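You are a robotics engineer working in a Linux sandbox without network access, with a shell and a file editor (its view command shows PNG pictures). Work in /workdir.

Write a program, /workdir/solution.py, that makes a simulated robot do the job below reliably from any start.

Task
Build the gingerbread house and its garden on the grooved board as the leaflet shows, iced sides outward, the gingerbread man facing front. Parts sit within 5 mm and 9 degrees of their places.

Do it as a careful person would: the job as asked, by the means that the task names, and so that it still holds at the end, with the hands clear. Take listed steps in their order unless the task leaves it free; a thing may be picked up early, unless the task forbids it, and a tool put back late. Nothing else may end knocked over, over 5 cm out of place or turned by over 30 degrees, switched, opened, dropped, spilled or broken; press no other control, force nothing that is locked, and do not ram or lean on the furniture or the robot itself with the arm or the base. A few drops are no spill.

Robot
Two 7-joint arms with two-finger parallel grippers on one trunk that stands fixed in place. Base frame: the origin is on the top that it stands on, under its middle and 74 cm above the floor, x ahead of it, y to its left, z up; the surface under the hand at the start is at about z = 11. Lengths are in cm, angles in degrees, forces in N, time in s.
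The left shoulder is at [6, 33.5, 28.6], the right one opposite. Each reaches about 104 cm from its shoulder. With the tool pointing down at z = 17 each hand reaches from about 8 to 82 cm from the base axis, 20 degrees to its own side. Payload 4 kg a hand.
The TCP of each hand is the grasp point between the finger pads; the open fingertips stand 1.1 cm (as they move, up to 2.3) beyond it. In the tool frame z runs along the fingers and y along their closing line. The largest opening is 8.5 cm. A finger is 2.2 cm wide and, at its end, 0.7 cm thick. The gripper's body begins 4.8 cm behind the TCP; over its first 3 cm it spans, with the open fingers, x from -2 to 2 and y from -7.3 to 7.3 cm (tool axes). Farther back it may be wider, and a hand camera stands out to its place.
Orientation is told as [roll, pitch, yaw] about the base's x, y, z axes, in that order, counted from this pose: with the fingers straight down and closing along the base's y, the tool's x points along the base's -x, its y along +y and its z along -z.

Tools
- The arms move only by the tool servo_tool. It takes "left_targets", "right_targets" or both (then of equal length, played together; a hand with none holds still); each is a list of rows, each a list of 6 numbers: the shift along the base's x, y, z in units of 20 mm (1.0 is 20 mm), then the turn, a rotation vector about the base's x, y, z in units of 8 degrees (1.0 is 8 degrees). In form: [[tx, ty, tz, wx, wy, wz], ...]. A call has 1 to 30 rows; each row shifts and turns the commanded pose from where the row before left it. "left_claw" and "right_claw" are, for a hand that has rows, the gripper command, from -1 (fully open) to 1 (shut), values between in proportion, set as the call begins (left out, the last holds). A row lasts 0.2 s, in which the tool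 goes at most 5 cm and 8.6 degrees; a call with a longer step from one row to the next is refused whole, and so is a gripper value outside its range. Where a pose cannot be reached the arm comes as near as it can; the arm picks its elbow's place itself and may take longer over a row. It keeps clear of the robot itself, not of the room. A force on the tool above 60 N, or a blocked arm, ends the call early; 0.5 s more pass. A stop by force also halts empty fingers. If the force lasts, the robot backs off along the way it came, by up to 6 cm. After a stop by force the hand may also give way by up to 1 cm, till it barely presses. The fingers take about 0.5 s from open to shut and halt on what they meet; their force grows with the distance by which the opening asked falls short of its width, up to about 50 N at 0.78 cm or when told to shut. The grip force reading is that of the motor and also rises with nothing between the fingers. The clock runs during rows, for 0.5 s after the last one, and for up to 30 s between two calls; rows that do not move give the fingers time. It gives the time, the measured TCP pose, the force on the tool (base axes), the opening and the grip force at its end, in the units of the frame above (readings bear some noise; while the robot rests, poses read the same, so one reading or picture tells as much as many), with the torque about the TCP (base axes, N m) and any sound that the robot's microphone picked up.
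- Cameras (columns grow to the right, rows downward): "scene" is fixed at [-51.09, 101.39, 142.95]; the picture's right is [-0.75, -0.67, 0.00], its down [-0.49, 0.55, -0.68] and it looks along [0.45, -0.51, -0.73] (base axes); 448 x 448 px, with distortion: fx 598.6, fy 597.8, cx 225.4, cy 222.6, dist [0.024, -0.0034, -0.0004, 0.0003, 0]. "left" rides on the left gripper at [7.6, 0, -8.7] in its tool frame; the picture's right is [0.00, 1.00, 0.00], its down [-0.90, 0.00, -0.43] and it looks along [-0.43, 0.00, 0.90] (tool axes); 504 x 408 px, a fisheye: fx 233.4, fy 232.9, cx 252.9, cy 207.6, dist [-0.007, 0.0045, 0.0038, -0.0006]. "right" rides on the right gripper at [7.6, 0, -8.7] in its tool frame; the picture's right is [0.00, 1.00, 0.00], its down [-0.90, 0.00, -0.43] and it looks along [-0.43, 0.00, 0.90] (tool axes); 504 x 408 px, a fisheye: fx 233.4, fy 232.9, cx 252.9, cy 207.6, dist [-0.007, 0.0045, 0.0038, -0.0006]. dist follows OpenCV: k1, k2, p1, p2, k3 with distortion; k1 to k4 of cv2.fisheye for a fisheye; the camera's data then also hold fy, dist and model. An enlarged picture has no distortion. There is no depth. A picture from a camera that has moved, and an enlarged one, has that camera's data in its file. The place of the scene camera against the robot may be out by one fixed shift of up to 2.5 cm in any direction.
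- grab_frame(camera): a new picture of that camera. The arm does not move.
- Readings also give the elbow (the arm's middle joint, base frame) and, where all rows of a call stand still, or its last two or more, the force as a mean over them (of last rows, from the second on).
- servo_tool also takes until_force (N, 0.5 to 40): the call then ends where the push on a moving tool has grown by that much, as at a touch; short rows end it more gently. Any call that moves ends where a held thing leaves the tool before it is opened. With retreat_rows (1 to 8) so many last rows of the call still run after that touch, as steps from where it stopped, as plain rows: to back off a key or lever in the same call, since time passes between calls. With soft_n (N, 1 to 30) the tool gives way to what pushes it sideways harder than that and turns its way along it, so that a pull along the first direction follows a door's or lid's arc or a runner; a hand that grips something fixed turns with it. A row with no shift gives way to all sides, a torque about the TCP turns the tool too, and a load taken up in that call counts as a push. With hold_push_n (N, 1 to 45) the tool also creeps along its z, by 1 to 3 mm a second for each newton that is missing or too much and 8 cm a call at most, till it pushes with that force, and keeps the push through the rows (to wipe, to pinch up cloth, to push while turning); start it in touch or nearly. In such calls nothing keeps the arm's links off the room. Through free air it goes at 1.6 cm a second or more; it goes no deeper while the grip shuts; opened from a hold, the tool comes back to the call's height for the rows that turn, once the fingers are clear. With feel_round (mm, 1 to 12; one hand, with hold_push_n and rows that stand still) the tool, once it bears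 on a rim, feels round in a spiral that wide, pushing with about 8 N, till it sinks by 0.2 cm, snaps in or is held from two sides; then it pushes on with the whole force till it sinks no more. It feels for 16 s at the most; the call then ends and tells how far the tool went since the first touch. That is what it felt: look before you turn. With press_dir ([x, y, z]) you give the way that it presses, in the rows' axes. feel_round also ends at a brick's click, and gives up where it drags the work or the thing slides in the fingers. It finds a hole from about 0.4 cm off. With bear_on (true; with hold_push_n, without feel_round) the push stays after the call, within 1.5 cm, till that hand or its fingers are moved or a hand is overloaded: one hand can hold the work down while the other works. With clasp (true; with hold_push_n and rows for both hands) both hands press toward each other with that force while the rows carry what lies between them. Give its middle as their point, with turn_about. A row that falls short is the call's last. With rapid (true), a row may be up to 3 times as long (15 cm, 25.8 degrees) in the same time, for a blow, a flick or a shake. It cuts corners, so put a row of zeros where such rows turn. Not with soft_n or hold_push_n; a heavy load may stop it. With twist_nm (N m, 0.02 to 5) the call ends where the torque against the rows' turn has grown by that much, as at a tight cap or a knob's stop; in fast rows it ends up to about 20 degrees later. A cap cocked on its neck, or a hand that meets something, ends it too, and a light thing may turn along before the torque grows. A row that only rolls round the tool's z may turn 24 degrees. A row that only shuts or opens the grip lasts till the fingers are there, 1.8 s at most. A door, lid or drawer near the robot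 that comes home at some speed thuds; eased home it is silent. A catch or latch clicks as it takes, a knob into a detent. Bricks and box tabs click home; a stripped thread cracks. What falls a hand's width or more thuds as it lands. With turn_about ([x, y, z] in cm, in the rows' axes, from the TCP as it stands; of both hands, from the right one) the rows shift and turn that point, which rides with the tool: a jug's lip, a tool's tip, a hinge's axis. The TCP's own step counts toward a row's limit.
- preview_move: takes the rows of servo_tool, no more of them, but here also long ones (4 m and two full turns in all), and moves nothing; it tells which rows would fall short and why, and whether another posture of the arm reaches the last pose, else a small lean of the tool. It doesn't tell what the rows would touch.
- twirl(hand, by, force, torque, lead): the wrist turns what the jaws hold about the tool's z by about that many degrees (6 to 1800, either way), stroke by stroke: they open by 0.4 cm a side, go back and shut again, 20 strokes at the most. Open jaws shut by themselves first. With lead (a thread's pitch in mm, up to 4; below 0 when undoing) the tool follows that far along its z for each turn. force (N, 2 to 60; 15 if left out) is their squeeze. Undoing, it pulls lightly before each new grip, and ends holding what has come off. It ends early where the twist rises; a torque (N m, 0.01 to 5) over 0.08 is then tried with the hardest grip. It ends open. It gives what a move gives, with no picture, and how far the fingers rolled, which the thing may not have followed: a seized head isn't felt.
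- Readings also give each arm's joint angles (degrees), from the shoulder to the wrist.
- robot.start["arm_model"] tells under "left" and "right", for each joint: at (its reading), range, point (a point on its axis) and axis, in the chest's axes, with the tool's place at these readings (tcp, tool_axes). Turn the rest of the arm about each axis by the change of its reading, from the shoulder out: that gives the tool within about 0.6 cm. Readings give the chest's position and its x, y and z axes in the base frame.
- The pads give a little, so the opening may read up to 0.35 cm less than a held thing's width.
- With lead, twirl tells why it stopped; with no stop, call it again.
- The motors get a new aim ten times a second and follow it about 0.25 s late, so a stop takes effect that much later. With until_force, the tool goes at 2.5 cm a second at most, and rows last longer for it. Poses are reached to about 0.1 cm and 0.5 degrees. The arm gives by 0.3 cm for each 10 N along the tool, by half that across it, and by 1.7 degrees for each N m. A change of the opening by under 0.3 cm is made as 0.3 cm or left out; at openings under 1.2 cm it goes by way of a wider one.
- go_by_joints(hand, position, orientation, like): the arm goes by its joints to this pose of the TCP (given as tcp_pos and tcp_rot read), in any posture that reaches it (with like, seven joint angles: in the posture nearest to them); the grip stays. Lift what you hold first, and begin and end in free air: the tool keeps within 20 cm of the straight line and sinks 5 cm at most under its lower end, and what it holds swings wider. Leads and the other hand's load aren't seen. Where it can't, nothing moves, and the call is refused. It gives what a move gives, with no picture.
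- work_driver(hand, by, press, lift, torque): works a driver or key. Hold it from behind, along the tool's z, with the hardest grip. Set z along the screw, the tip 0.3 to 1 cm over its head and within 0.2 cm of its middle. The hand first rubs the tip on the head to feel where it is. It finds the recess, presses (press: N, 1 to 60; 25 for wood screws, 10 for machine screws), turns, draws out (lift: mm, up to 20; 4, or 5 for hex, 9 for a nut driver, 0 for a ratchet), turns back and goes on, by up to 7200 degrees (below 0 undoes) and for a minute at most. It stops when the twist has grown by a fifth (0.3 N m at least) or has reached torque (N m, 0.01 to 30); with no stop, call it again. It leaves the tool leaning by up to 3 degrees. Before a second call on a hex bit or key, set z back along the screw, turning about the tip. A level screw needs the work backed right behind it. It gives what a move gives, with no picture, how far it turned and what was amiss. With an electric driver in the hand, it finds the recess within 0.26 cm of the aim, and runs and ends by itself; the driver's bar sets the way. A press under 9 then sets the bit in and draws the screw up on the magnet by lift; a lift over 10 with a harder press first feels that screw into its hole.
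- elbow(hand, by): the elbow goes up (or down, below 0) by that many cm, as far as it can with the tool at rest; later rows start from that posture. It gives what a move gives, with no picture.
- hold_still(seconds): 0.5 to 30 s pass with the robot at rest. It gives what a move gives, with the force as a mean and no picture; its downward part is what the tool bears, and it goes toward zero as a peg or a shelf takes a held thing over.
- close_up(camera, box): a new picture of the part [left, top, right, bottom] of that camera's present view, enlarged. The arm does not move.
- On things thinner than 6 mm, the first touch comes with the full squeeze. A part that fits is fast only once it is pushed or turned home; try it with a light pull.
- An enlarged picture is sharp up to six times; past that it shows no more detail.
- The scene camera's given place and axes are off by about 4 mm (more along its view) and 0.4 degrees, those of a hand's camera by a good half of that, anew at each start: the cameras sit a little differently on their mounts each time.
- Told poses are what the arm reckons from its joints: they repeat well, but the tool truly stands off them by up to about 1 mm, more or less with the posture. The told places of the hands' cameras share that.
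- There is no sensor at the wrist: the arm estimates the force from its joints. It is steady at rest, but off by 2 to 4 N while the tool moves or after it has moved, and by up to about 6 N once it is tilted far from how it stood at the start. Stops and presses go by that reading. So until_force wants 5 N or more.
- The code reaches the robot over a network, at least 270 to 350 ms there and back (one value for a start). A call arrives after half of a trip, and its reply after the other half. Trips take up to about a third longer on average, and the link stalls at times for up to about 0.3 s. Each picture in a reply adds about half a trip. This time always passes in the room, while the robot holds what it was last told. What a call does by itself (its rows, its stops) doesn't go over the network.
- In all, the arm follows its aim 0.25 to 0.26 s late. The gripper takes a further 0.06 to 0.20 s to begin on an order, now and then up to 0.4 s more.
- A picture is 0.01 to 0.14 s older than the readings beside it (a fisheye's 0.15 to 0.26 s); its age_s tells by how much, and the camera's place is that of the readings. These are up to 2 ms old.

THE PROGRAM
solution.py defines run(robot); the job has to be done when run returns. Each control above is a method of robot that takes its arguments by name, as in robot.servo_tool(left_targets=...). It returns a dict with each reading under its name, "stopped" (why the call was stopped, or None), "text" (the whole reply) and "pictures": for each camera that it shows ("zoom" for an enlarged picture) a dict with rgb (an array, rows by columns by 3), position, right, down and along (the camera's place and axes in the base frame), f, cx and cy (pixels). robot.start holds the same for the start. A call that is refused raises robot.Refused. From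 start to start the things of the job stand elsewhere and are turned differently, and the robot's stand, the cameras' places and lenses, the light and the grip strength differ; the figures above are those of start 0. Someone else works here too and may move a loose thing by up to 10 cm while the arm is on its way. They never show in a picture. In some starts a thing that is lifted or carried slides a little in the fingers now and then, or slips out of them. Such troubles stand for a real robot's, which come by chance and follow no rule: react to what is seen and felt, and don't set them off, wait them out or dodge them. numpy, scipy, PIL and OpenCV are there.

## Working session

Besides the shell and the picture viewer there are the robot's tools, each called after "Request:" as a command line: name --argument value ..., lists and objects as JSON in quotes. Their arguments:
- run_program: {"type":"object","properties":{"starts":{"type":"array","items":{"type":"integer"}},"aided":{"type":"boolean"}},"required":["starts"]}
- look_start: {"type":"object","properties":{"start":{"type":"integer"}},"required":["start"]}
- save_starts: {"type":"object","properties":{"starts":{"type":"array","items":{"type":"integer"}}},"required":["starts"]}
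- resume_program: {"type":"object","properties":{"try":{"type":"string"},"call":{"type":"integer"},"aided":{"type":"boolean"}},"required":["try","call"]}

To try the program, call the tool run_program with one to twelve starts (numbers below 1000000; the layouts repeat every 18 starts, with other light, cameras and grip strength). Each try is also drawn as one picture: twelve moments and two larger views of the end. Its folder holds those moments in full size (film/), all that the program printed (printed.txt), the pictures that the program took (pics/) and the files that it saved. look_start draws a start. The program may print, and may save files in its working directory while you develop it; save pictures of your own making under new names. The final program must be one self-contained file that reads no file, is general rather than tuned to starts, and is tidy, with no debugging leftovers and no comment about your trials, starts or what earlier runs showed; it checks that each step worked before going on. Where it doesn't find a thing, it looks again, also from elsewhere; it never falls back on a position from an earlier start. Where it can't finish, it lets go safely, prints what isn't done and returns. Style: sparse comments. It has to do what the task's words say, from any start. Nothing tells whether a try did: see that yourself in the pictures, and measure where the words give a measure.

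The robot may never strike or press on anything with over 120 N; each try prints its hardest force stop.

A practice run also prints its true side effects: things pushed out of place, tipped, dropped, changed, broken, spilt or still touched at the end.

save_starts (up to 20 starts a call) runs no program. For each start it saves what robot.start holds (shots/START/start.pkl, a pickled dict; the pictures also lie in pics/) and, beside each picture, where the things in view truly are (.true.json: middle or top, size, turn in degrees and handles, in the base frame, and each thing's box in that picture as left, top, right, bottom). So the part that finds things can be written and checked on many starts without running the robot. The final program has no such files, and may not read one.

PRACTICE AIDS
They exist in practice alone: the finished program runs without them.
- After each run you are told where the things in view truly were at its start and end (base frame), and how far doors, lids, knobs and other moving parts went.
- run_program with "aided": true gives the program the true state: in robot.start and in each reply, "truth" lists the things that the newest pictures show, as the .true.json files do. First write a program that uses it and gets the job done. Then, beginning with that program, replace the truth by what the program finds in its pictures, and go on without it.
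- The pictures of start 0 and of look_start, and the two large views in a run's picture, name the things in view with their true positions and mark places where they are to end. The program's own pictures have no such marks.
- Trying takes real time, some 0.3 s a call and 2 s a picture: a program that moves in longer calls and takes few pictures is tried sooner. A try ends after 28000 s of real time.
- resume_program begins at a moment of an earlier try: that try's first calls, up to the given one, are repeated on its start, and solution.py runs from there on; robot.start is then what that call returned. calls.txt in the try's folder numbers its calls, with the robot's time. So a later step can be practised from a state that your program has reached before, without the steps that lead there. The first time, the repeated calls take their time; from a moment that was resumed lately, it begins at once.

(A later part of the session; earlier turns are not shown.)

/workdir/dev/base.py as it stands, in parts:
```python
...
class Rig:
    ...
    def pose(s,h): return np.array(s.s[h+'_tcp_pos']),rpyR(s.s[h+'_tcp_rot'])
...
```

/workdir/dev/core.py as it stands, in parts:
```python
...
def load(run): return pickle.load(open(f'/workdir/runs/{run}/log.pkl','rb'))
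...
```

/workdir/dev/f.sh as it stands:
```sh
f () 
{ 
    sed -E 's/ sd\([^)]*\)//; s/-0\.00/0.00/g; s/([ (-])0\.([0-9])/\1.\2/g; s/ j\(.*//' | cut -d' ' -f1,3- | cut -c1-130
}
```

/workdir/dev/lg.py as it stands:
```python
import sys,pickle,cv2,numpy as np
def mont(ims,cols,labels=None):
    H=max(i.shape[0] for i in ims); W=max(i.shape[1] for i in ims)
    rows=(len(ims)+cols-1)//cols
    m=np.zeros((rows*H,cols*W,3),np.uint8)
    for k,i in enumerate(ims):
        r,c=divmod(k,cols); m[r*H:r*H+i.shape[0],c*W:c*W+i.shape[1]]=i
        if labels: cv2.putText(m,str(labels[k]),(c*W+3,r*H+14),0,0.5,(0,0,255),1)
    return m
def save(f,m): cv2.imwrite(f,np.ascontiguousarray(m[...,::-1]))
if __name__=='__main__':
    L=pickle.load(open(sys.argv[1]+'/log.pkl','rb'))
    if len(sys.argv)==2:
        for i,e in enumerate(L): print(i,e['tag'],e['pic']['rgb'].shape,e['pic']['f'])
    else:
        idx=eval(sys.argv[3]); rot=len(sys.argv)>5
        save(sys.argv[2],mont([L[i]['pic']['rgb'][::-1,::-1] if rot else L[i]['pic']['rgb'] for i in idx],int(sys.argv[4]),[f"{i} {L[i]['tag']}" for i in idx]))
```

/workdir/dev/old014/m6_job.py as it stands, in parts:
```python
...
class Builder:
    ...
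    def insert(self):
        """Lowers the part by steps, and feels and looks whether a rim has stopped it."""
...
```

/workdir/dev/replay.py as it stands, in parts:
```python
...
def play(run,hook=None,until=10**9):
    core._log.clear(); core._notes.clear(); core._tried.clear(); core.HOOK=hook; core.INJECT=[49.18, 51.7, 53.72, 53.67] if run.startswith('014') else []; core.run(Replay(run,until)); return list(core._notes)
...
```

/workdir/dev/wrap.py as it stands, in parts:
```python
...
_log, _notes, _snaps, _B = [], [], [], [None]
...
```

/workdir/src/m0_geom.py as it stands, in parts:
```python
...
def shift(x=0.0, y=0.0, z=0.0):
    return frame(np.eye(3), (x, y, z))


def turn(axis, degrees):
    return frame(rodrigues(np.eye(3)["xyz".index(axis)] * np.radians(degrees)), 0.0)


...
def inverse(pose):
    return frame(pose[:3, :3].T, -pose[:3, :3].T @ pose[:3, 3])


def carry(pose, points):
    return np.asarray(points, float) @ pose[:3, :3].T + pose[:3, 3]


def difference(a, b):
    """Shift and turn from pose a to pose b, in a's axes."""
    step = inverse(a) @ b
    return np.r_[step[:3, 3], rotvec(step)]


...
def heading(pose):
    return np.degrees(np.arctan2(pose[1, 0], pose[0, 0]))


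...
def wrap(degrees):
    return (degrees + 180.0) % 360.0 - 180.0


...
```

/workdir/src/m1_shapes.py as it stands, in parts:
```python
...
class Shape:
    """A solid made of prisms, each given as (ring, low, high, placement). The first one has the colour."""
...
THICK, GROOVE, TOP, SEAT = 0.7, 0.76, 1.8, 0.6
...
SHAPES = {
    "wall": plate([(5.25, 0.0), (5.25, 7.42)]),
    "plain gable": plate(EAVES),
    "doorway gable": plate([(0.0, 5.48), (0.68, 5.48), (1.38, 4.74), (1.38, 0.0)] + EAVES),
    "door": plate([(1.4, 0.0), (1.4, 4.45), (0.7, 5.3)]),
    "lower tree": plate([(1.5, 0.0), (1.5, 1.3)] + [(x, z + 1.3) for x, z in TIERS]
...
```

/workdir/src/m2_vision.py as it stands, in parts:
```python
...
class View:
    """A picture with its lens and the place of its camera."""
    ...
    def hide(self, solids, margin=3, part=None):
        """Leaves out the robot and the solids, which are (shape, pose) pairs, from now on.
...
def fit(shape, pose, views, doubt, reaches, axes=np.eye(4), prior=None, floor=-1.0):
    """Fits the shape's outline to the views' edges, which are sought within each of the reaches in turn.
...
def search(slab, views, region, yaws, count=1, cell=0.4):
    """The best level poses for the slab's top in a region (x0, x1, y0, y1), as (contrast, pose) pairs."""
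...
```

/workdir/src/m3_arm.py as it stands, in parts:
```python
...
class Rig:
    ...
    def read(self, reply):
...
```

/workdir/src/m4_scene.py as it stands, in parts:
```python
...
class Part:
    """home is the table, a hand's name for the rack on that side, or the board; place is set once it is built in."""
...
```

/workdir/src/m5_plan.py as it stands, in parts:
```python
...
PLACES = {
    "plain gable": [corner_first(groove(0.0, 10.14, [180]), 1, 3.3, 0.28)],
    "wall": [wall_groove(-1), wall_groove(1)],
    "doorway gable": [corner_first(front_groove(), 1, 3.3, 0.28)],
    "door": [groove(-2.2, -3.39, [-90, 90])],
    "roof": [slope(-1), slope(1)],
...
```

```bash
cd /workdir; cat > dev/s3.py <<'E'
# force at the final lowering vs. free force
import sys,re,glob,collections
res=collections.defaultdict(list)
for run in sys.argv[1:]:
  for f in sorted(glob.glob(f'runs/{run}*/notes.txt')):
    L=[l.split() for l in open(f)]; raw=open(f).read().split('\n')
    kind=None; free=None
    for i,w in enumerate(L):
        if w[2]=='plan': kind=w[4]
        if w[2]=='felt':
            F=float(re.search(r'F\(\S+ \S+ (\S+)\)',raw[i-1]).group(1)); free=F-float(w[5])
        if w[2]=='probe':
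            j=i+1
            while L[j][2]=='steer': j+=1
            if L[j][2]=='trouble': continue
            F=float(re.search(r'F\(\S+ \S+ (\S+)\)',raw[j-1]).group(1))
            while L[j][2]!='released': j+=1
            t=re.search(r' t(\d+)',raw[j]); t=int(t.group(1)) if t else -1
            res[kind].append(f"{F-free:.1f}"+(f'[t{t}]' if t>3 else ''))
for k,v in res.items(): print(k,' '.join(v))
E
python3 dev/s3.py 019_ 020_; source dev/f.sh;  grep -v -E "register|sighted" runs/020_start22/notes.txt | awk '$1>=95 && $1<=120' | f
```

```text
plain -0.8 -0.2 1.7 -0.4 0.1 1.7 -0.6 0.4 1.3 0.6 1.2 -1.4 0.2 1.1 0.6 0.5
wall 2.0 -1.9 -0.2 -0.6 -0.6 0.2 0.1 1.5 -1.1 -0.9 -0.2 0.9 -0.4 0.6 0.1 0.4 -0.3 0.7 -1.0 -0.3 0.8 -1.1 -1.0 0.2 1.0 0.7 -0.6 -0.3 -0.6 -0.4 -1.4 0.9
doorway 0.2 3.2[t7] 3.0[t7] 3.8[t7] 2.7[t7] 3.5[t7] 4.7[t7] 3.2[t7] 3.9[t7] 4.6[t7] 3.3[t7] 5.3[t7] 2.4[t7] 3.0[t7] -0.2 -0.7 0.1 3.5 -0.4 0.8 3.2[t7] 3.6 -0.5 0.9 2.8[t7] -0.5 -0.9 1.2 4.0
door 0.1 0.3 0.3 -0.7 0.9 3.2 0.1 0.5 0.1 -1.7 0.9 0.2 -0.2 0.0 -1.1 1.2
lower -1.3 -1.5 1.2 -0.3 1.4 -1.1 -1.4 0.9 0.7 -0.3 -0.4 1.1 0.6 -1.6 0.5 1.1 -0.6 -0.4 -0.8 0.8 0.8 1.2 -1.4 -0.4 -0.4 0.0 -0.4 0.6 1.2 0.6 0.6 -0.6
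upper -0.4 0.1 0.6 -0.8 -2.9 0.0 -1.4 -0.2 -0.1 0.8 0.7 -0.5 0.0 -1.8 0.2 1.5 -0.1 1.0 0.2 -0.4 -0.3 -1.4 0.0 0.1 -0.9 -0.3 -0.6 2.5 1.1 1.1 -1.0 0.4
man 0.4 0.0 0.2 0.6 0.1 -0.9 0.3 1.1 1.2 -1.1 -1.5 2.1 -0.4 -0.4 0.2 0.9
fence 1.8 2.1 1.5 2.2[t9] 0.6 1.3 1.5 2.3 0.2 1.8 1.9 1.0 0.2 1.6 1.3 1.2 0.9 1.3 1.4 3.9 1.3 2.0[t11] 4.2 0.6 -0.0 0.4 2.3 1.2 0.5 2.2 2.0 0.8 0.0
post 0.7 1.5 -0.2 0.3 1.1 1.1 0.7 1.2 1.1 0.6 0.5 1.1 -0.8 1.2 -0.7 4.9 1.4 -1.0 -0.3 -0.2 0.2 0.9 -1.6 0.2 -0.3 1.2 0.2 -0.4 -0.3 0.9 0.6 1.9
96 inspect 246/306 (-.25 .02 -.13)(.1 -.3 .1) T doorway g(-.05 .09 -.01) y-0 t1 g0.68/4.0
99 hover 110/149 (-.10 .03 .06)(.1 -.0 .0) T doorway g(-.06 -.07 -.02) y0 t0 g0.68/3.4 L115
100 steer (.02 .07 -.02)(-.0 -.0 .0) F(-1.2 -.4 -1.1) 
102 hover 108/147 (-.02 -.01 .00)(.0 .0 -.0) T doorway g(-.01 .01 .05) y0 t0 g0.68/4.0 L116
103 steer (-.08 .04 .02)(-.0 .1 -.1) F(-.4 .1 -.4) 
104 steer (.03 .05 .08)(-.0 .1 -.1) F(-1.0 .6 1.5) 
104 felt (.0, .0) 1.9
105 steer (.08 .00 .10)(.1 .0 -.1) F(-.5 -1.0 3.1) 
105 felt (.0, .0) 3.5 MISS
106 steer (.00 .04 .01)(-.0 .0 -.1) F(-.8 .1 -.8) 
107 steer (.00 -.01 -.01)(-.2 .0 -.2) F(-1.2 .4 .0) 
108 steer (.04 .01 .07)(-.2 .0 -.2) F(-.1 -.1 1.1) 
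108 felt (.0, .0) 1.1
109 steer (-.03 -.04 -.04)(-.2 .0 -.1) F(1.6 -.7 -.9) 
109 felt (.0, .0) -.9
110 steer (.03 .01 -.03)(.3 -.2 -.1) F(-1.1 .4 -1.6) 
110 felt (.0, .0) -1.6
111 steer (.07 .03 .01)(.3 .0 -.2) F(-.6 -1.2 1.3) 
111 felt (.0, .0) 1.3
113 probe 79/104 (-.32 .01 -.32)(.1 1.4 .0) T doorway g(-.08 .03 .64) y-0 t7 g0.68/4.2 RISE -.32 dF 1.3
114 steer (-.03 .07 .15)(.3 .1 -.1) F(-.8 1.2 3.2) 
118 released doorway 176/194 (-.34 -.04 -.01)(-.1 .3 .2) T doorway g(-.11 -.02 .64) y-1 t7
118 plan == door left g(.4 -.0 5.6) z(.00 .00 -1.00) at (38 32) to (-2.2 -3.4)
120 again (-.22 -.04 .00)(.0 .0 -.0) T biscuit d(.12 .18 .05) y-0 t0
```

```bash
cd /workdir; cat dev/u6.py; cat dev/u7.py; cat dev/u9.py; cat dev/core.py
```

```text
from core import *
from multiprocessing import Pool
S=pickle.load(open('dev/scenes.pkl','rb'))
def make(st):
    start=pickle.load(open(f'shots/{st}/start.pkl','rb')); arms={h:Arm(h,start) for h in HANDS}
    sc=Scene(arms); d=S[st]; sc.board,sc.leaflet,sc.racks=d['board'],d['leaflet'],d['racks']; sc.parts=[Part(k,p,h or 'table') for k,p,h in d['parts']]
    return arms,sc,Planner(arms,sc)
def home(arms,pl):
    T={h:hand_at((42.0, SIDE[h] * 19.0, 38.0), 180) for h in HANDS}
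    return {h:arms[h].toward(arms[h].posture(T[h]),T[h]) for h in HANDS}
def idx(pl,arms,h,q): 
    t=arms[h].forward(q[h])[0]; return int(np.argmin([np.linalg.norm(t-r) for r in pl.rests(h)]))
def sim(st):
    arms,sc,pl=make(st); q=home(arms,pl); out=[]; T=time.time(); rows=0
    for kind in PLACES:
        n=0
        while pl.vacancies(kind) and n<4:
            n+=1; t=time.time(); mark=''; r=None
            r=pl.plan(kind,q,pl.destinations)
            if r is None: q=home(arms,pl); r=pl.plan(kind,q,pl.destinations); mark='J'
            if r is None: r=pl.plan(kind,q,pl.asides); mark='A'
            if r is None: out.append(f'{kind}:FAIL'); break
            p,trip=r; h=p.hand; o=OTHER[h]; g=p.grasp; held=inverse(g.pose); rm=min(pl.pick_room(p),pl.put_room(p))
            pl.spare=1.0; trip,q2=pl.fetching(p,q); pl.spare=0.0; i=idx(pl,arms,o,q2)
            if p.place.poses:
                t2=pl.warily(pl.trip,q2,h,Route([],0,[q2[h]])); q2=after(q2,t2) if t2 else q2; mark+='' if t2 else '?'
            k=idx(pl,arms,o,q2); t3=pl.warily(pl.bringing,p,q2,held); keys=pl.way_down(p,held)
            if not t3: out.append(f'{kind}:NOBRING'); break
            q=after(q2,t3); j=idx(pl,arms,o,q); q[h]=pl.follow(h,q[h],paced([*keys[1:],backed(keys[-1])]))[-1]
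            rows+=sum(max(len(x.poses) for x in m.values()) for m in trip+t3)
            p.part.pose=p.target
            if p.place.poses: p.part.place,p.part.home=p.place,'board'
            lean=np.degrees(np.arccos(-g.pose[2,2]))
            out.append(f"{kind[:2]}{h[0].upper()}{mark}"+(f"{lean:.0f}" if lean>1 else '')+('e' if g.width==7.2 else '')+(f'r{i}{k}{j}' if i or j or k else '')+(f'm{rm:.2f}' if rm<.3 else '')+(f"[{time.time()-t:.0f}s]" if time.time()-t>8 else '')+(f"x{(g.pose@shift(z=1))[0,3]:.1f}" if abs((g.pose@shift(z=1))[0,3])>.3 and g.width==THICK else '')+('' if pl.in_sight(p) else 'B')+(f"@{p.target[:2,3].round()}" if p.place is ON_TABLE else ''))
    return f"{st} {' '.join(out)} {rows} {time.time()-T:.0f}s"
if __name__=='__main__':
    with Pool(2) as P:
        for x in P.imap(sim,eval(sys.argv[1]) if len(sys.argv)>1 else range(18)): print(x,flush=True)
# why does planning fail: u7.py start kind which [min_room] [N]
from u6 import *
def stage(st,kind,which):
    arms,sc,pl=make(st)
    for k,places in PLACES.items():
        if k==kind: return arms,sc,pl
        for place in places:
            t=sc.board@place.poses[0]; p=min(sc.waiting(k),key=lambda p:np.linalg.norm(p.pose[:3,3]-t[:3,3])); p.pose,p.place,p.home=t,place,'board'
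def name(s):
    for n,v in list(globals().items()):
        if v is s and n.isupper(): return n
    return next((k for k,v in SHAPES.items() if v is s),'?')
def worst(keys,bodies,solids): return min((room(keys,bodies,[s],-9),name(s[0])) for s in solids)
def gname(g):
    p=g.pose@shift(z=1); return f"x{p[0,3]:.1f},{p[2,3]:.1f} y{heading(g.pose@DOWN):.0f} l{np.degrees(np.arctan2(-g.pose[2,0],-g.pose[2,2])):.0f}"
def why(pl,hand,q,lead,goals,bodies,part):
    arm=pl.arms[hand]; solids=pl.scene.solids(part); lead=[arm.forward(q)[0],*lead]; closing=paced(goals,.35) if goals[1:] else []; out=set()
    for ceiling in (19.1,22,29):
        firsts,lasts=(pl.escapes(hand,t,bodies,solids,ceiling) for t in (lead[-1],goals[0]))
        if not firsts: out.add('nofirst')
        if not lasts: out.add('nolast')
        for first in firsts:
            rise=pl.follow(hand,q,paced([*lead,first]))
            if not rise: out.add('rise'); continue
            for last in lasts:
                sweep=arm.sweep(rise[-1],last); poses=paced([*lead,first,*sweep]); trail=pl.follow(hand,q,poses+paced([last,goals[0]],.8)+closing)
                if not trail: out.add('follow' if not pl.follow(hand,q,poses) else 'followdown')
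                elif not pl.links_clear(hand,trail): out.add('links')
                else: w=worst([first,*sweep],bodies,solids); out.add(f'sweep{w[1][:3]}')
    return ','.join(out)
if __name__=='__main__':
    st,kind,which=int(sys.argv[1]),sys.argv[2],int(sys.argv[3]); lim=float(sys.argv[4]) if len(sys.argv)>4 else 0; N=int(sys.argv[5]) if len(sys.argv)>5 else 14
    arms,sc,pl=stage(st,kind,which); q=home(arms,pl); part=sc.waiting(kind)[which]; pl.spare=1.0
    print(kind,part.pose[:2,3],round(heading(part.pose)),'board',sc.board[:2,3])
    for hand in HANDS:
        rows=[]
        for g in sorted(grasps(kind),key=lambda g:g.cost):
            tool=part.pose@g.pose
            pr=min(worst([tool,backed(tool)],hand_with(g.wide),sc.solids(part)),worst([tool,raised(tool)],hand_with(g.width),sc.solids(part)))
            if pr[0]<lim or pl.strain(hand,tool)==np.inf: continue
            ok=''
            if pr[0]>.12:
                there=pl.route(hand,q[hand],[],[backed(tool),tool],hand_with(g.wide),part); b=hand_with(g.width,part,inverse(g.pose))
                if not there: ok='there:'+why(pl,hand,q[hand],[],[backed(tool),tool],hand_with(g.wide),part)
                else:
                    ends=pl.asides(hand,part); p=Plan(hand,part,g,*ends[0][1:]); f=pl.fetching(p,q)
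                    if not f: ok='trip'
                    else:
                        p=min((Plan(hand,part,g,*e[1:]) for e in ends),key=lambda p:pl.strain(hand,p.target@g.pose))
                        ok=f'put{pl.put_room(p):.1f} s{pl.strain(hand,p.target@g.pose):.1f} '+('OK' if pl.bringing(p,f[1],inverse(g.pose)) else 'bring:'+why(pl,hand,f[1][hand],[],pl.way_down(p,inverse(g.pose))[:2],b,part))
            rows.append(f"[{gname(g)} {pr[0]:.1f}{pr[1][:3] if pr[0]<.5 else ''} {ok}]")
            if len(rows)>=N: break
        print(' ',hand,' '.join(rows))
# plan from a recorded snapshot: u9.py run kind [nth]
from u7 import *
def snap(run,kind,nth=0):
    d=load(run); s=[x for x in d['snaps'] if x['kind']==kind][nth]; arms={h:Arm(h,d['start']) for h in HANDS}
    sc=Scene(arms); sc.board,sc.leaflet,sc.racks=s['board'],s['leaflet'],s['racks']
    for k,p,h,i in s['parts']:
        q=Part(k,p,h); q.place=None if i is None else PLACES[k][i]; sc.parts.append(q)
    return arms,sc,Planner(arms,sc)
if __name__=='__main__':
    kind=sys.argv[2]; arms,sc,pl=snap(sys.argv[1],kind,int(sys.argv[3]) if len(sys.argv)>3 else 0); q=home(arms,pl); pl.spare=1.0
    for part in sc.waiting(kind):
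      print(kind,part.pose[:2,3],round(heading(part.pose)))
      for hand in HANDS:
        rows=[]
        for g in sorted(grasps(kind),key=lambda g:g.cost):
            tool=part.pose@g.pose
            pr=min(worst([tool,backed(tool)],hand_with(g.wide),sc.solids(part)),worst([tool,raised(tool)],hand_with(g.width),sc.solids(part)))
            if pr[0]<-.5 or pl.strain(hand,tool)==np.inf: continue
            ok=''
            if pr[0]>.12:
                there=pl.route(hand,q[hand],[],[backed(tool),tool],hand_with(g.wide),part); b=hand_with(g.width,part,inverse(g.pose))
                if not there: ok='there:'+why(pl,hand,q[hand],[],[backed(tool),tool],hand_with(g.wide),part)
                else:
                    ends=pl.asides(hand,part); p=Plan(hand,part,g,*ends[0][1:]); f=pl.fetching(p,q)
                    if not f: ok='trip'
                    else:
                        for e in ends[:16]:
                            p=Plan(hand,part,g,*e[1:])
                            if pl.strain(hand,p.target@g.pose)<np.inf: ok+=f'\n   {p.target[:2,3]} put{pl.put_room(p):.1f} s{pl.strain(hand,p.target@g.pose):.1f} '+('OK' if pl.bringing(p,f[1],inverse(g.pose)) else 'bring:'+why(pl,hand,f[1][hand],[],pl.way_down(p,inverse(g.pose))[:2],b,part))
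            rows.append(f"[{gname(g)} {pr[0]:.1f}{pr[1][:3] if pr[0]<.5 else ''} {ok}]")
        print(' ',hand,' '.join(rows[:12]))
import glob,pickle,sys,time
for f in sorted(glob.glob('/workdir/src/m*.py')): exec(compile(open(f).read(),f,'exec'))
np.set_printoptions(precision=3,suppress=True,linewidth=170)
sys.path.insert(0,'/workdir/dev')
from lg import mont,save
def load(run): return pickle.load(open(f'/workdir/runs/{run}/log.pkl','rb'))
def overlay(view,items,z=2,crop=None):
    im=cv2.resize(np.clip(view.rgb*255,0,255).astype(np.uint8),None,fx=z,fy=z,interpolation=cv2.INTER_CUBIC)
    hid=cv2.resize(view.hidden,None,fx=z,fy=z,interpolation=cv2.INTER_NEAREST)>0
    im[hid]=(im[hid]*0.7+np.array([50,0,70])).astype(np.uint8)
    for shape,pose in items:
        P,px,n=visible_outline(view,shape,pose)
        if not len(P): continue
        o,c=edge_offsets(view.layer(shape.colour),px,n,3)
        for p,oo,cc in zip(px,o,c):
            cv2.circle(im,tuple(np.round(((p+.5)*z-.5)*8).astype(int)),8 if z>1 else 4,(0,0,255) if abs(oo)<1.5 and cc>.07 else (255,0,255),-1,shift=3)
    return im
```

```bash
cd /workdir; source dev/f.sh; grep -v -E "register|sighted" runs/020_start25/notes.txt | awk '$1>=378 && $1<=420' | f | head -60; ls runs/020_start25; ls runs/020_start25/film
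```

```text
378 steer (.04 -.01 .06)(.1 -.4 .2) F(-.1 -1.3 -.5) 
382 released man 54/63 (.04 .01 -.11)(-.3 -.2 2.2) T gingerbre(.00 .03 .11) y-2 t0
382 plan == fence right g(3.0 -.0 4.3) z(-.37 .00 -.93) at (13 27) to (-8.5 -10.8)
385 again (-.13 .03 .00)(.0 .0 -.3) T biscuit f(-.05 .12 .00) y0 t0
387 near (-.01 .10 .00)(-.0 -.0 -.0) T biscuit f(-.05 .02 .00) y0 t0
389 grip .72 4.9N F(1.7 -1.5 1.5) 
395 inspect 71/88 (-.04 -.17 -.10)(-.0 -.3 .1) T biscuit f(-.17 .09 .06) y-0 t22 g0.67/4.8
399 hover 36/48 (.05 .13 .04)(-.0 .0 .0) T biscuit f(-.06 -.08 .03) y-0 t0 g0.67/4.5 L42
400 steer (-.02 .02 .00)(.0 -.2 .0) F(-.7 .1 1.0) 
401 steer (-.01 .05 .00)(.0 -.1 .0) F(-.7 .0 2.2) 
401 felt (.0, .0) 1.2
402 steer (.13 .01 .01)(.0 -.4 .0) F(-1.4 2.9 1.6) 
402 felt (.0, .0) .6
403 steer (-.09 -.01 -.02)(.1 -.2 -.0) F(-.2 -1.3 .5) 
403 felt (.0, .0) -.5
404 steer (-.08 -.01 .06)(.1 .2 .1) F(-1.2 -.4 .4) 
404 felt (.0, .0) -.6
406 probe 24/35 (-.21 .02 .35)(-.0 4.2 -.0) T biscuit f(-.09 -.05 .06) y-0 t8 g0.67/5.4 RISE .34 dF -.6
407 steer (-.04 .03 .05)(.1 .2 .0) F(-.3 .4 1.9) 
408 steer (-.13 .04 .13)(.0 .0 .1) F(-.1 .0 3.0) 
412 released fence 54/63 (-.56 .06 .68)(.2 9.5 -1.4) T biscuit f(.00 -.03 -.05) y1 t11
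416 released fence 89/92 (-.55 .03 .61)(.2 9.4 -.5) T biscuit f(.02 -.06 .02) y0 t11
416 off fence
419 plan == fence right g(.0 .5 3.6) z(.00 -.60 -.80) at (13 -35) to (25.5 6.5)
calls.txt
film
film.png
log.pkl
notes.txt
pics
printed.txt
solution.py
00_0s.png
01_46s.png
02_84s.png
03_133s.png
04_194s.png
05_279s.png
06_354s.png
07_496s.png
08_688s.png
09_852s.png
10_999s.png
11_1115s.png
```

```bash
cd /workdir; cat > dev/s4.py <<'E'
# bias: (truth - estimate at hover) - (truth seated - nominal), board axes
from core import *
import re,collections
res=collections.defaultdict(list)
for f in sorted(glob.glob('runs/019_*/notes.txt')+glob.glob('runs/020_*/notes.txt')):
    d=load(f.split('/')[1]); board=d['snaps'][0]['board']; kind=None; H=None
    for l in open(f):
        w=l.split()
        if w[2]=='plan':
            kind=w[4]; H=None; uv=np.array(re.search(r'to \(([^)]*)\)',l).group(1).split(),float)
        T=re.search(r' T [^(]*\(([^)]*)\) y(\S+) t(\d+)',l)
        if w[2]=='hover' and T: H=np.array(T.group(1).split(),float)
        if w[2]=='released' and H is not None and T and int(T.group(3))<2 and w[3][:4]==kind[:4]:
            n=int(w[0]); tr=next(r['truth'] for _,_,r in d['log'][:n][::-1] if r.get('truth'))
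            full=[k for k in PLACES if k.startswith(kind)][0]
            nom=min((carry(board@p.poses[0],SHAPES[full].middle) for p in PLACES[full]),key=lambda c:np.linalg.norm(carry(inverse(board),c)[:2]-uv))
            t=min(tr,key=lambda t:np.linalg.norm(nom-t['centre']))
            S=board[:3,:3].T@(t['centre']-nom); res[kind+('' if kind not in('wall','fence','lower','post') else '+-'[int(uv[0]<0)])].append(np.r_[H-S,S]); H=None
for k,v in res.items():
    v=np.array(v); print(f'{k:9s}',len(v),'bias',v[:,:3].mean(0).round(2),'sd',v[:,:3].std(0).round(2),'seated',v[:,3:].mean(0).round(2),v[:,3:].std(0).round(2))
E
python3 dev/s4.py
```

```text
plain     16 bias [ 0.01 -0.03  0.09] sd [0.09 0.05 0.09] seated [ 0.   -0.03  0.03] [0.06 0.05 0.  ]
wall+     16 bias [ 0.01 -0.07 -0.09] sd [0.04 0.06 0.06] seated [-0.02  0.04 -0.01] [0.06 0.07 0.  ]
wall-     16 bias [ 0.04 -0.06 -0.05] sd [0.06 0.1  0.07] seated [-0.01 -0.01 -0.01] [0.06 0.07 0.  ]
doorway   14 bias [-0.01 -0.    0.01] sd [0.12 0.05 0.08] seated [-0.   -0.04  0.03] [0.05 0.07 0.  ]
door      16 bias [ 0.07  0.   -0.17] sd [0.18 0.05 0.22] seated [-0.08 -0.05  0.14] [0.19 0.06 0.23]
lower+    16 bias [ 0.02 -0.    0.07] sd [0.06 0.04 0.07] seated [-0.02 -0.02  0.  ] [0.06 0.05 0.  ]
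lower-    16 bias [-0.01  0.01  0.07] sd [0.08 0.04 0.06] seated [-0.02 -0.02  0.  ] [0.07 0.05 0.  ]
upper     32 bias [0.   0.01 0.08] sd [0.04 0.05 0.05] seated [-0.03 -0.03 -0.13] [0.06 0.06 0.  ]
man       16 bias [ 0.04  0.06 -0.  ] sd [0.07 0.07 0.12] seated [-0.01 -0.04  0.  ] [0.06 0.04 0.  ]
fence+    16 bias [-0.01 -0.01 -0.04] sd [0.07 0.04 0.09] seated [-0.01 -0.04  0.  ] [0.06 0.06 0.  ]
fence-    15 bias [ 0.04 -0.01  0.03] sd [0.09 0.04 0.06] seated [-0.06 -0.01  0.  ] [0.06 0.06 0.  ]
post+     16 bias [ 0.03 -0.02 -0.07] sd [0.06 0.06 0.03] seated [-0.03 -0.03  0.05] [0.07 0.06 0.  ]
post-     16 bias [ 0.03  0.01 -0.01] sd [0.1  0.07 0.09] seated [-0.04 -0.01  0.05] [0.08 0.05 0.  ]
```

```bash
cd /workdir; cat >> dev/s4.py <<'E'
print(np.array(res['door'])[:,3:].round(2).tolist())
E
python3 dev/s4.py | tail -1; python3 - <<'E'
import sys; sys.path.insert(0,'/workdir/dev')
from core import *
for f in sorted(glob.glob('runs/019_*/notes.txt')+glob.glob('runs/020_*/notes.txt')):
    d=load(f.split('/')[1]); board=d['snaps'][0]['board']
    ts=[(i,t) for i,(_,_,r) in enumerate(d['log']) for t in r.get('truth') or [] if t['name'].startswith('biscuit d')]
    i,t=ts[-1]; print(f.split('/')[1],i,carry(inverse(board),t['centre']).round(2),t['tilt'],round(wrap(t['yaw']-heading(board))),t['size'],t['name'])
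E
```

```text
[[-0.14, -0.04, 0.03], [-0.48, -0.01, 0.62], [-0.03, -0.1, 0.03], [0.02, -0.11, 0.03], [0.06, 0.03, 0.03], [-0.06, 0.07, 0.03], [0.02, -0.09, 0.03], [-0.43, -0.05, 0.62], [-0.0, -0.13, 0.03], [0.03, 0.01, 0.03], [0.03, -0.02, 0.03], [-0.48, -0.04, 0.62], [0.05, -0.12, 0.03], [0.03, -0.09, 0.03], [-0.0, -0.01, 0.03], [0.03, -0.03, 0.03]]
019_start1 443 [-2.29 -3.43  3.3 ] 0 -90 [2.8, 0.7, 5.3] biscuit door
019_start14 1089 [-2.26 -3.39  3.3 ] 0 -90 [2.8, 0.7, 5.3] biscuit door
019_start17 449 [-2.24 -3.45  3.3 ] 0 -91 [2.8, 0.7, 5.3] biscuit door
019_start7 596 [-2.13 -3.51  3.3 ] 0 -90 [2.8, 0.7, 5.3] biscuit door
020_start18 459 [-2.19 -3.46  3.3 ] 0 -90 [2.8, 0.7, 5.3] biscuit door
020_start20 439 [-2.33 -3.4   3.3 ] 0 -90 [2.8, 0.7, 5.3] biscuit door
020_start21 460 [-2.16 -3.46  3.3 ] 0 -90 [2.8, 0.7, 5.3] biscuit door
020_start22 543 [-2.26 -3.37  3.3 ] 0 -90 [2.8, 0.7, 5.3] biscuit door
020_start23 455 [-2.22 -3.46  3.3 ] 0 -89 [2.8, 0.7, 5.3] biscuit door
020_start24 464 [-2.17 -3.43  3.3 ] 0 -90 [2.8, 0.7, 5.3] biscuit door
020_start25 583 [-2.22 -3.41  3.3 ] 0 -90 [2.8, 0.7, 5.3] biscuit door
020_start26 525 [-2.19 -3.47  3.3 ] 0 -90 [2.8, 0.7, 5.3] biscuit door
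020_start27 478 [-2.2  -3.52  3.3 ] 0 -90 [2.8, 0.7, 5.3] biscuit door
020_start31 456 [-2.22 -3.47  3.3 ] 0 -90 [2.8, 0.7, 5.3] biscuit door
020_start32 534 [-2.18 -3.48  3.3 ] 0 -90 [2.8, 0.7, 5.3] biscuit door
020_start34 434 [-2.24 -3.4   3.3 ] 0 -90 [2.8, 0.7, 5.3] biscuit door
```

```bash
cd /workdir; cat dev/replay.py; cat dev/r1.py; ls dev/old019 dev/old020
```

```text
import core
from core import *
import json,os
exec(compile(open('/workdir/dev/wrap.py').read(),'wrap','exec'),core.__dict__)
def rundir(run): return glob.glob(f'/workdir/runs/{run}' if '_' in run and run[0].isdigit() and 'start' in run else f'/workdir/runs/{run}*')[0]
class Stop(Exception): pass
class Replay:
    replay=True
    class Refused(Exception): pass
    def __init__(s,run,until=10**9):
        s.dir=rundir(run); d=pickle.load(open(s.dir+'/log.pkl','rb')); s.log,s.snaps,s.start=d['log'],d['snaps'],d['start']; s.i=0; s.until=until
        files=sorted(f for f in os.listdir(s.dir+'/pics') if f.endswith('png') and not f.startswith('000')); files.sort(key=lambda f:int(f.split('_')[0]))
        s.files={}; k=0
        for i,(n,_,r) in enumerate(s.log):
            if n in('grab_frame','close_up') and 'refused' not in r: s.files[i]=files[k]; k+=1
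        for c,p in s.start['pictures'].items(): p['rgb']=cv2.imread(f'{s.dir}/pics/000_{c}.png')[...,::-1]
    def reply(s,i):
        r=dict(s.log[i][2])
        if i in s.files: r['pictures']={c:dict(p,rgb=cv2.imread(f'{s.dir}/pics/{s.files[i]}')[...,::-1]) for c,p in r['pictures'].items()}
        return r
    def __getattr__(s,name):
        def call(**k):
            if s.i>=min(len(s.log),s.until): raise core._Done()
            if s.log[s.i][0]!=name: print('diverged at',s.i,name,s.log[s.i][0]); raise core._Done()
            s.i+=1; r=s.reply(s.i-1)
            if 'refused' in r: raise s.Refused(r['refused'])
            return r
        return call
def play(run,hook=None,until=10**9):
    core._log.clear(); core._notes.clear(); core._tried.clear(); core.HOOK=hook; core.INJECT=[49.18, 51.7, 53.72, 53.67] if run.startswith('014') else []; core.run(Replay(run,until)); return list(core._notes)
if __name__=='__main__':
    # replay.py run tags calls_from calls_to
    run,tags=sys.argv[1],sys.argv[2].split(','); lo,hi=int(sys.argv[3]),int(sys.argv[4]); ims=[]; names=[]
    def hook(tag,*a):
        if tag in tags and len(core._log)>=lo and (not os.environ.get('K') or getattr(a[0],'part',a[0]).kind in os.environ['K'].split(',')) and len(ims)<16:
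            if tag=='register': items=[(a[1],BOARD,a[2].pose)]
            else: items=[(v,getattr(a[0],'part',a[0]).shape,a[2].pose) for v in a[1]]
            for v,sh,pose in items:
                im=overlay(v,[(sh,pose)],2); px=v.project(carry(pose,sh.corners))*2; c=(px.min(0)+px.max(0))/2; h=min(np.ptp(px,axis=0).max()/2+25,400)
                im=cv2.getRectSubPix(im,(int(2*h),int(2*h)),tuple(map(float,c))); ims.append(cv2.resize(im,(400,400),interpolation=cv2.INTER_AREA)); names.append(f'{len(core._log)} {tag}')
    n=play(run,hook,hi)
    if len(sys.argv)>5: print('\n'.join(x for x in n if int(x.split()[0])>=lo))
    if ims: save('dev/a.png',mont(ims,4,names))
# replay run 019 with the new vision but the old places
import sys; sys.path.insert(0,'/workdir/dev')
from replay import *
import re
old=open('/workdir/dev/old019/m5_plan.py').read()
exec(old[old.index('def fence_groove'):old.index('IN_RACK')],core.__dict__)
core.ASIDES=[[(0.0, 0.0), (0.0, 0.0), (0.0, 0.16), (0.0, -0.16), (0.18, 0.0), (-0.18, 0.0),(0.18, 0.16), (-0.18, -0.16), (0.18, -0.16), (-0.18, 0.16), (0.0, 0.3), (0.0, -0.3)]]
_p=core.Planner.plan
core.Planner.plan=lambda s,k,j,d,spare=1.0: _p(s,k,j,d) if spare else None
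run=sys.argv[1]; new=play(run); open(f'/tmp/{run}.txt','w').write('\n'.join(new)+'\n')
dev/old019:
m0_geom.py
m1_shapes.py
m2_vision.py
m3_arm.py
m4_scene.py
m5_plan.py
m6_job.py

dev/old020:
m0_geom.py
m1_shapes.py
m2_vision.py
m3_arm.py
m4_scene.py
m5_plan.py
m6_job.py
```

```bash
cd /workdir; sed -i "s#glob.glob('/workdir/src/m\*.py')#glob.glob(os.environ.get('SRC','/workdir/src')+'/m*.py')#; s#^import glob,pickle,sys,time#import glob,pickle,sys,time,os#" dev/core.py; head -3 dev/core.py; cp dev/wrap.py dev/old020/wrap.py
sed -i "s#open('/workdir/dev/wrap.py').read()#open(os.environ.get('SRC','/workdir/dev')+'/wrap.py').read()#" dev/replay.py
cat > dev/r2.py <<'E'
# dump views of probe/released events: SRC=dev/old020 r2.py run
from replay import *
import copy,re
run=sys.argv[1]; out=[]
def hook(tag,*a):
    if tag in('probe','released'):
        part=getattr(a[0],'part',a[0]); sc=core._B[0].scene
        if part.kind not in('fence','plain gable','doorway gable'): return
        vs=[]
        for v in a[1]:
            d=dict(v.__dict__); d['rgb']=np.uint8(np.round(v.rgb*255)); d['layers']={}; d['hidden']=None
            d['own']=[([(np.array(r),lo,hi,pl) for r,lo,hi,pl in s.parts],p) for s,p in v.own]; vs.append(d)
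        t=re.search(r' t(\d+)',core._notes[-1])
        out.append(dict(run=run,call=len(core._log),tag=tag,kind=part.kind,target=a[0].target if tag=='probe' else part.pose,views=vs,tilt=int(t.group(1)) if t else -1,
             others=[(p.kind,p.pose) for p in sc.parts if p is not part],note=core._notes[-1],est=a[3]))
play(run,hook); pickle.dump(out,open(f'/tmp/ev_{run}.pkl','wb')); print(run,len(out))
E
export SRC=/workdir/dev/old020; (time (ls runs | grep ^020_ | OMP_NUM_THREADS=1 xargs -P2 -n1 python3 dev/r2.py)) 2>&1 | tail -50
```

```text
import glob,pickle,sys,time,os
for f in sorted(glob.glob(os.environ.get('SRC','/workdir/src')+'/m*.py')): exec(compile(open(f).read(),f,'exec'))
np.set_printoptions(precision=3,suppress=True,linewidth=170)
The house and its garden are built.
placed 17
020_start18 14
The house and its garden are built.
placed 17
020_start20 14
The house and its garden are built.
placed 17
020_start21 14
Not in place: doorway gable, roof, roof, chimney
placed 13
020_start22 17
The house and its garden are built.
placed 17
020_start23 14
The house and its garden are built.
placed 17
020_start24 14
The house and its garden are built.
placed 17
020_start26 15
The house and its garden are built.
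placed 17
020_start27 14
Not in place: fence
placed 16
020_start25 16
The house and its garden are built.
placed 17
020_start31 14
The house and its garden are built.
placed 17
020_start34 14
The house and its garden are built.
placed 17
020_start32 14

real	6m46.472s
user	12m40.726s
sys	0m6.669s
```

```bash
cd /workdir; ls -la /tmp/ev_*; diff -rq src dev/old020
cat > dev/r3.py <<'E'
# evaluate tilt hypotheses on dumped events
from core import *
import re
def views_of(e):
    vs=[]
    for d in e['views']:
        v=View.__new__(View); v.__dict__.update(d); v.rgb=np.float32(d['rgb'])/255; v.layers={}; v.own=[(Shape(p),q) for p,q in d['own']]; vs.append(v)
    return vs
def one(f):
    out=[]
    for e in pickle.load(open(f,'rb')):
        part=Part(e['kind'],e['target']); sh=part.shape; hid=[(SHAPES[k],p) for k,p in e['others']]
        vs=[v.hide(hid,part=part) for v in views_of(e)]; floor=TOP+0.2-part.pose[2,3]; t=9.5 if e['kind']=='fence' else 6.5
        up=0.35 if e['tag']=='probe' else 0
        starts=[shift(z=up)@part.pose]+[part.pose@shift(-np.sign(a)*s,0,0.6)@turn('y',a) for a in(-t,t) for s in (0.0,0.5)]
        fs=[fit(sh,s,vs,[0.3,0.3,0.3,3,3,3],[0.8,0.5,0.3,0.15],shift(*sh.middle),floor=floor) for s in starts]
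        b=max(fs,key=lambda x:x.found); d=difference(part.pose@shift(*sh.middle),b.pose@shift(*sh.middle))
        out.append(f"{e['kind'][:5]} {e['tag'][:5]} {e['run'][-2:]} {e['call']} t{e['tilt']} | "+' '.join(f"{x.found}/{x.expected}:{np.degrees(difference(part.pose,x.pose)[4]):.0f}" for x in fs)+f" | best tilt {np.degrees(d[4]):.1f} z {d[2]:.2f} x {d[0]:.2f}")
    return out
if __name__=='__main__':
    from multiprocessing import Pool
    with Pool(2) as P: rows=sum(P.map(one,sorted(glob.glob('/tmp/ev_020*.pkl'))),[])
    open('/tmp/r3.txt','w').write('\n'.join(sorted(rows,key=lambda r:r[:11]))+'\n')
E
OMP_NUM_THREADS=1 python3 dev/r3.py; grep -E "^doorw" /tmp/r3.txt; grep -E "^fence probe" /tmp/r3.txt
```

```text
-rw-r--r-- 1 agent agent 25573296 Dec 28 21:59 /tmp/ev_020_start18.pkl
-rw-r--r-- 1 agent agent 25573290 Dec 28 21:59 /tmp/ev_020_start20.pkl
-rw-r--r-- 1 agent agent 25573302 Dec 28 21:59 /tmp/ev_020_start21.pkl
-rw-r--r-- 1 agent agent 30690615 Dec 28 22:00 /tmp/ev_020_start22.pkl
-rw-r--r-- 1 agent agent 25573310 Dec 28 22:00 /tmp/ev_020_start23.pkl
-rw-r--r-- 1 agent agent 25573297 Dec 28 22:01 /tmp/ev_020_start24.pkl
-rw-r--r-- 1 agent agent 29155139 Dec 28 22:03 /tmp/ev_020_start25.pkl
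-rw-r--r-- 1 agent agent 27426021 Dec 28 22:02 /tmp/ev_020_start26.pkl
-rw-r--r-- 1 agent agent 25573298 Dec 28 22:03 /tmp/ev_020_start27.pkl
-rw-r--r-- 1 agent agent 25573296 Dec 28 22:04 /tmp/ev_020_start31.pkl
-rw-r--r-- 1 agent agent 25573313 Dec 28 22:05 /tmp/ev_020_start32.pkl
-rw-r--r-- 1 agent agent 25573297 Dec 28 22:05 /tmp/ev_020_start34.pkl
Only in dev/old020: wrap.py
doorw probe 18 117 t3 | 91/94:-2 74/84:-7 74/94:-4 68/100:5 90/104:7 | best tilt -2.2 z 0.06 x -0.27
doorw probe 20 114 t2 | 87/125:1 86/101:-5 86/103:-6 107/133:8 102/120:7 | best tilt 7.6 z 0.63 x 0.42
doorw probe 21 123 t2 | 90/97:-1 64/77:-7 90/99:-4 73/87:5 82/87:4 | best tilt -0.7 z 0.09 x 0.18
doorw probe 22 113 t7 | 75/96:1 68/94:-6 67/94:-5 73/98:6 70/92:6 | best tilt 0.6 z 0.16 x -0.32
doorw probe 23 109 t2 | 97/103:-1 74/77:-7 98/104:-4 92/107:6 98/106:4 | best tilt -3.7 z 0.20 x -0.29
doorw probe 24 113 t1 | 79/94:-2 81/98:-5 88/100:-2 79/119:8 81/117:5 | best tilt -1.5 z -0.08 x -0.43
doorw probe 25 118 t2 | 87/100:-3 85/102:-5 80/101:-2 83/95:0 104/108:3 | best tilt 3.4 z 0.60 x -0.60
doorw probe 26 122 t1 | 96/105:-1 91/99:-6 94/100:-7 80/90:7 82/90:6 | best tilt -1.3 z 0.29 x 0.16
doorw probe 26 151 t7 | 83/102:1 84/92:-4 84/92:-5 63/82:7 74/83:7 | best tilt -4.4 z 0.29 x -0.50
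doorw probe 27 117 t1 | 82/96:1 58/72:-7 74/89:-4 84/104:6 82/96:5 | best tilt 6.1 z 0.22 x 0.48
doorw probe 31 110 t2 | 115/121:-1 94/105:-6 120/124:-2 110/129:4 119/132:5 | best tilt -2.2 z 0.18 x -0.43
doorw probe 32 120 t1 | 106/109:1 91/103:-6 106/110:-0 101/108:2 111/111:1 | best tilt 1.5 z 0.44 x -0.36
doorw probe 34 109 t3 | 87/103:-1 82/85:-6 85/86:-6 78/93:5 77/93:5 | best tilt -1.2 z 0.22 x 0.22
doorw relea 18 122 t0 | 168/186:-1 136/188:-7 147/185:-4 171/188:1 162/177:1 | best tilt 0.8 z 0.36 x 0.51
doorw relea 18 457 t0 | 2/2:0 0/15:-6 1/9:-6 1/3:6 3/11:7 | best tilt 6.9 z 0.53 x 0.11
doorw relea 20 119 t0 | 131/214:-0 123/212:-5 130/214:-6 162/216:2 165/215:3 | best tilt 2.8 z 0.15 x 0.39
doorw relea 20 437 t0 | 17/20:1 0/11:-6 2/6:-7 7/12:6 15/22:7 | best tilt 1.1 z -0.08 x 0.04
doorw relea 21 128 t0 | 169/191:-0 137/200:-6 160/189:-1 164/190:0 156/191:0 | best tilt -0.2 z 0.03 x 0.22
doorw relea 21 458 t0 | 2/2:0 0/12:-6 1/7:-6 1/4:7 2/5:7 | best tilt 0.0 z -0.00 x -0.01
doorw relea 22 118 t7 | 176/194:0 167/196:-6 164/192:-4 154/205:7 173/219:7 | best tilt 0.3 z -0.01 x -0.32
doorw relea 22 513 t8 | 86/129:4 54/103:-5 67/101:1 94/128:7 104/158:6 | best tilt 6.4 z 0.27 x 0.11
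doorw relea 23 114 t0 | 170/188:-0 154/178:-4 177/181:-0 169/179:0 176/190:0 | best tilt -0.3 z 0.02 x 0.25
doorw relea 23 453 t0 | 13/16:0 13/17:-7 11/14:-7 5/21:6 9/13:7 | best tilt 0.0 z -0.00 x -0.02
doorw relea 24 118 t0 | 166/189:-0 110/149:-5 162/180:-1 150/196:2 158/197:2 | best tilt -0.3 z -0.36 x -0.21
doorw relea 24 462 t0 | 16/16:0 2/13:-6 5/12:-6 7/15:6 11/20:6 | best tilt 0.2 z -0.11 x 0.04
doorw relea 25 123 t0 | 174/201:0 116/147:-4 184/201:-0 165/201:0 175/201:0 | best tilt -0.5 z -0.26 x -0.11
doorw relea 25 553 t0 | 14/14:0 4/18:-7 6/18:-6 3/6:7 8/12:7 | best tilt 0.3 z 0.02 x 0.00
doorw relea 25 581 t0 | 16/16:0 5/17:-7 7/18:-6 4/7:7 8/11:7 | best tilt 0.4 z 0.03 x -0.00
doorw relea 26 156 t7 | 168/192:-0 172/191:-4 173/190:-5 188/204:7 187/207:7 | best tilt 7.4 z 1.05 x 0.35
doorw relea 26 523 t0 | 4/4:0 1/12:-7 3/6:-7 1/4:6 2/9:7 | best tilt 0.0 z -0.13 x -0.02
doorw relea 27 122 t0 | 161/169:0 161/185:-4 163/179:-3 160/171:1 192/201:1 | best tilt 1.3 z 0.23 x 0.32
doorw relea 27 476 t0 | 4/4:-0 0/16:-6 2/9:-6 1/3:6 3/5:7 | best tilt -0.1 z -0.08 x 0.05
doorw relea 31 115 t0 | 190/197:-0 130/180:-8 125/178:-5 146/182:4 164/186:4 | best tilt -0.3 z -0.28 x -0.19
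doorw relea 31 454 t0 | 12/12:-0 9/13:-7 9/14:-7 2/14:7 7/12:7 | best tilt -0.1 z -0.07 x 0.04
doorw relea 32 125 t0 | 175/205:0 121/148:-5 122/148:-5 179/207:0 178/205:0 | best tilt 0.1 z -0.23 x -0.10
doorw relea 32 532 t0 | 14/14:0 3/5:-7 7/11:-6 5/16:7 10/19:5 | best tilt 0.4 z -0.02 x 0.01
doorw relea 34 114 t0 | 175/192:0 159/199:-6 166/199:-4 184/191:0 183/191:0 | best tilt 0.2 z 0.27 x 0.49
doorw relea 34 432 t0 | 4/4:-0 1/4:-6 1/6:-6 3/13:7 3/6:7 | best tilt -0.1 z -0.10 x 0.03
fence probe 18 366 t2 | 42/42:0 26/30:-10 29/30:-9 40/42:9 40/42:9 | best tilt 0.4 z 0.19 x -0.12
fence probe 18 395 t2 | 26/26:0 29/34:-9 32/34:-11 18/20:10 18/21:9 | best tilt -10.5 z 0.39 x 0.04
fence probe 20 347 t2 | 31/31:0 36/41:-9 36/38:-9 23/23:10 23/23:10 | best tilt -9.5 z 0.54 x -0.04
fence probe 20 376 t3 | 20/20:1 21/26:-10 21/23:-9 14/14:10 16/16:10 | best tilt -9.7 z 0.57 x -0.12
fence probe 21 365 t4 | 25/26:0 34/36:-9 33/35:-10 16/16:10 17/17:10 | best tilt -9.4 z 0.57 x -0.12
fence probe 21 397 t4 | 19/19:0 20/22:-10 20/21:-10 15/15:10 15/15:10 | best tilt -9.5 z 0.58 x -0.19
fence probe 22 420 t1 | 24/24:0 33/34:-10 30/31:-10 16/16:10 16/17:10 | best tilt -9.9 z 0.51 x -0.10
fence probe 22 449 t3 | 22/22:0 18/26:-9 24/26:-9 16/16:10 16/16:9 | best tilt -9.4 z 0.60 x 0.20
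fence probe 23 360 t4 | 29/29:-0 36/38:-9 30/32:-9 22/22:10 23/23:10 | best tilt -9.3 z 0.54 x -0.14
fence probe 23 392 t4 | 20/20:0 20/21:-9 20/22:-10 16/16:10 16/16:9 | best tilt 0.3 z 0.26 x -0.01
fence probe 24 370 t5 | 31/31:2 19/22:-10 21/22:-9 37/39:9 30/32:9 | best tilt 9.2 z 0.39 x 0.04
fence probe 24 401 t3 | 48/48:-2 51/54:-9 51/54:-9 28/35:10 29/36:9 | best tilt -8.8 z 0.46 x 0.04
fence probe 25 406 t8 | 24/24:2 13/22:-7 17/20:-6 25/28:9 25/28:9 | best tilt 9.1 z 0.58 x -0.32
fence probe 25 457 t3 | 38/41:-1 33/38:-8 40/41:-4 37/44:9 34/41:8 | best tilt -4.2 z 0.12 x -0.12
fence probe 26 431 t3 | 21/21:0 27/29:-9 26/28:-10 16/16:10 16/16:9 | best tilt -9.3 z 0.63 x -0.13
fence probe 26 460 t1 | 22/22:1 28/31:-10 26/28:-10 16/16:10 18/18:9 | best tilt -10.0 z 0.52 x -0.28
fence probe 27 354 t3 | 20/20:0 28/29:-9 27/28:-10 16/16:10 16/16:9 | best tilt -9.1 z 0.62 x -0.10
fence probe 27 408 t3 | 16/16:0 20/22:-9 18/20:-10 10/10:9 12/12:9 | best tilt -9.0 z 0.40 x -0.23
fence probe 31 363 t2 | 34/34:1 23/23:-10 23/24:-10 31/36:8 31/34:9 | best tilt 1.3 z 0.13 x -0.08
fence probe 31 393 t2 | 38/38:-1 29/30:-9 30/31:-9 36/38:9 36/37:8 | best tilt -0.7 z 0.21 x -0.11
fence probe 32 420 t5 | 16/18:-1 13/13:-10 13/15:-10 18/32:8 20/29:8 | best tilt 7.8 z 0.13 x -0.05
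fence probe 32 470 t3 | 40/43:-1 38/42:-7 41/43:-4 39/47:9 39/44:7 | best tilt -3.9 z 0.07 x -0.12
fence probe 34 342 t1 | 22/22:-1 16/16:-10 16/16:-10 26/28:10 26/28:10 | best tilt 9.7 z 0.57 x 0.13
fence probe 34 371 t0 | 29/29:-0 22/22:-10 24/25:-9 39/40:9 33/34:8 | best tilt 9.5 z 0.58 x 0.07
```

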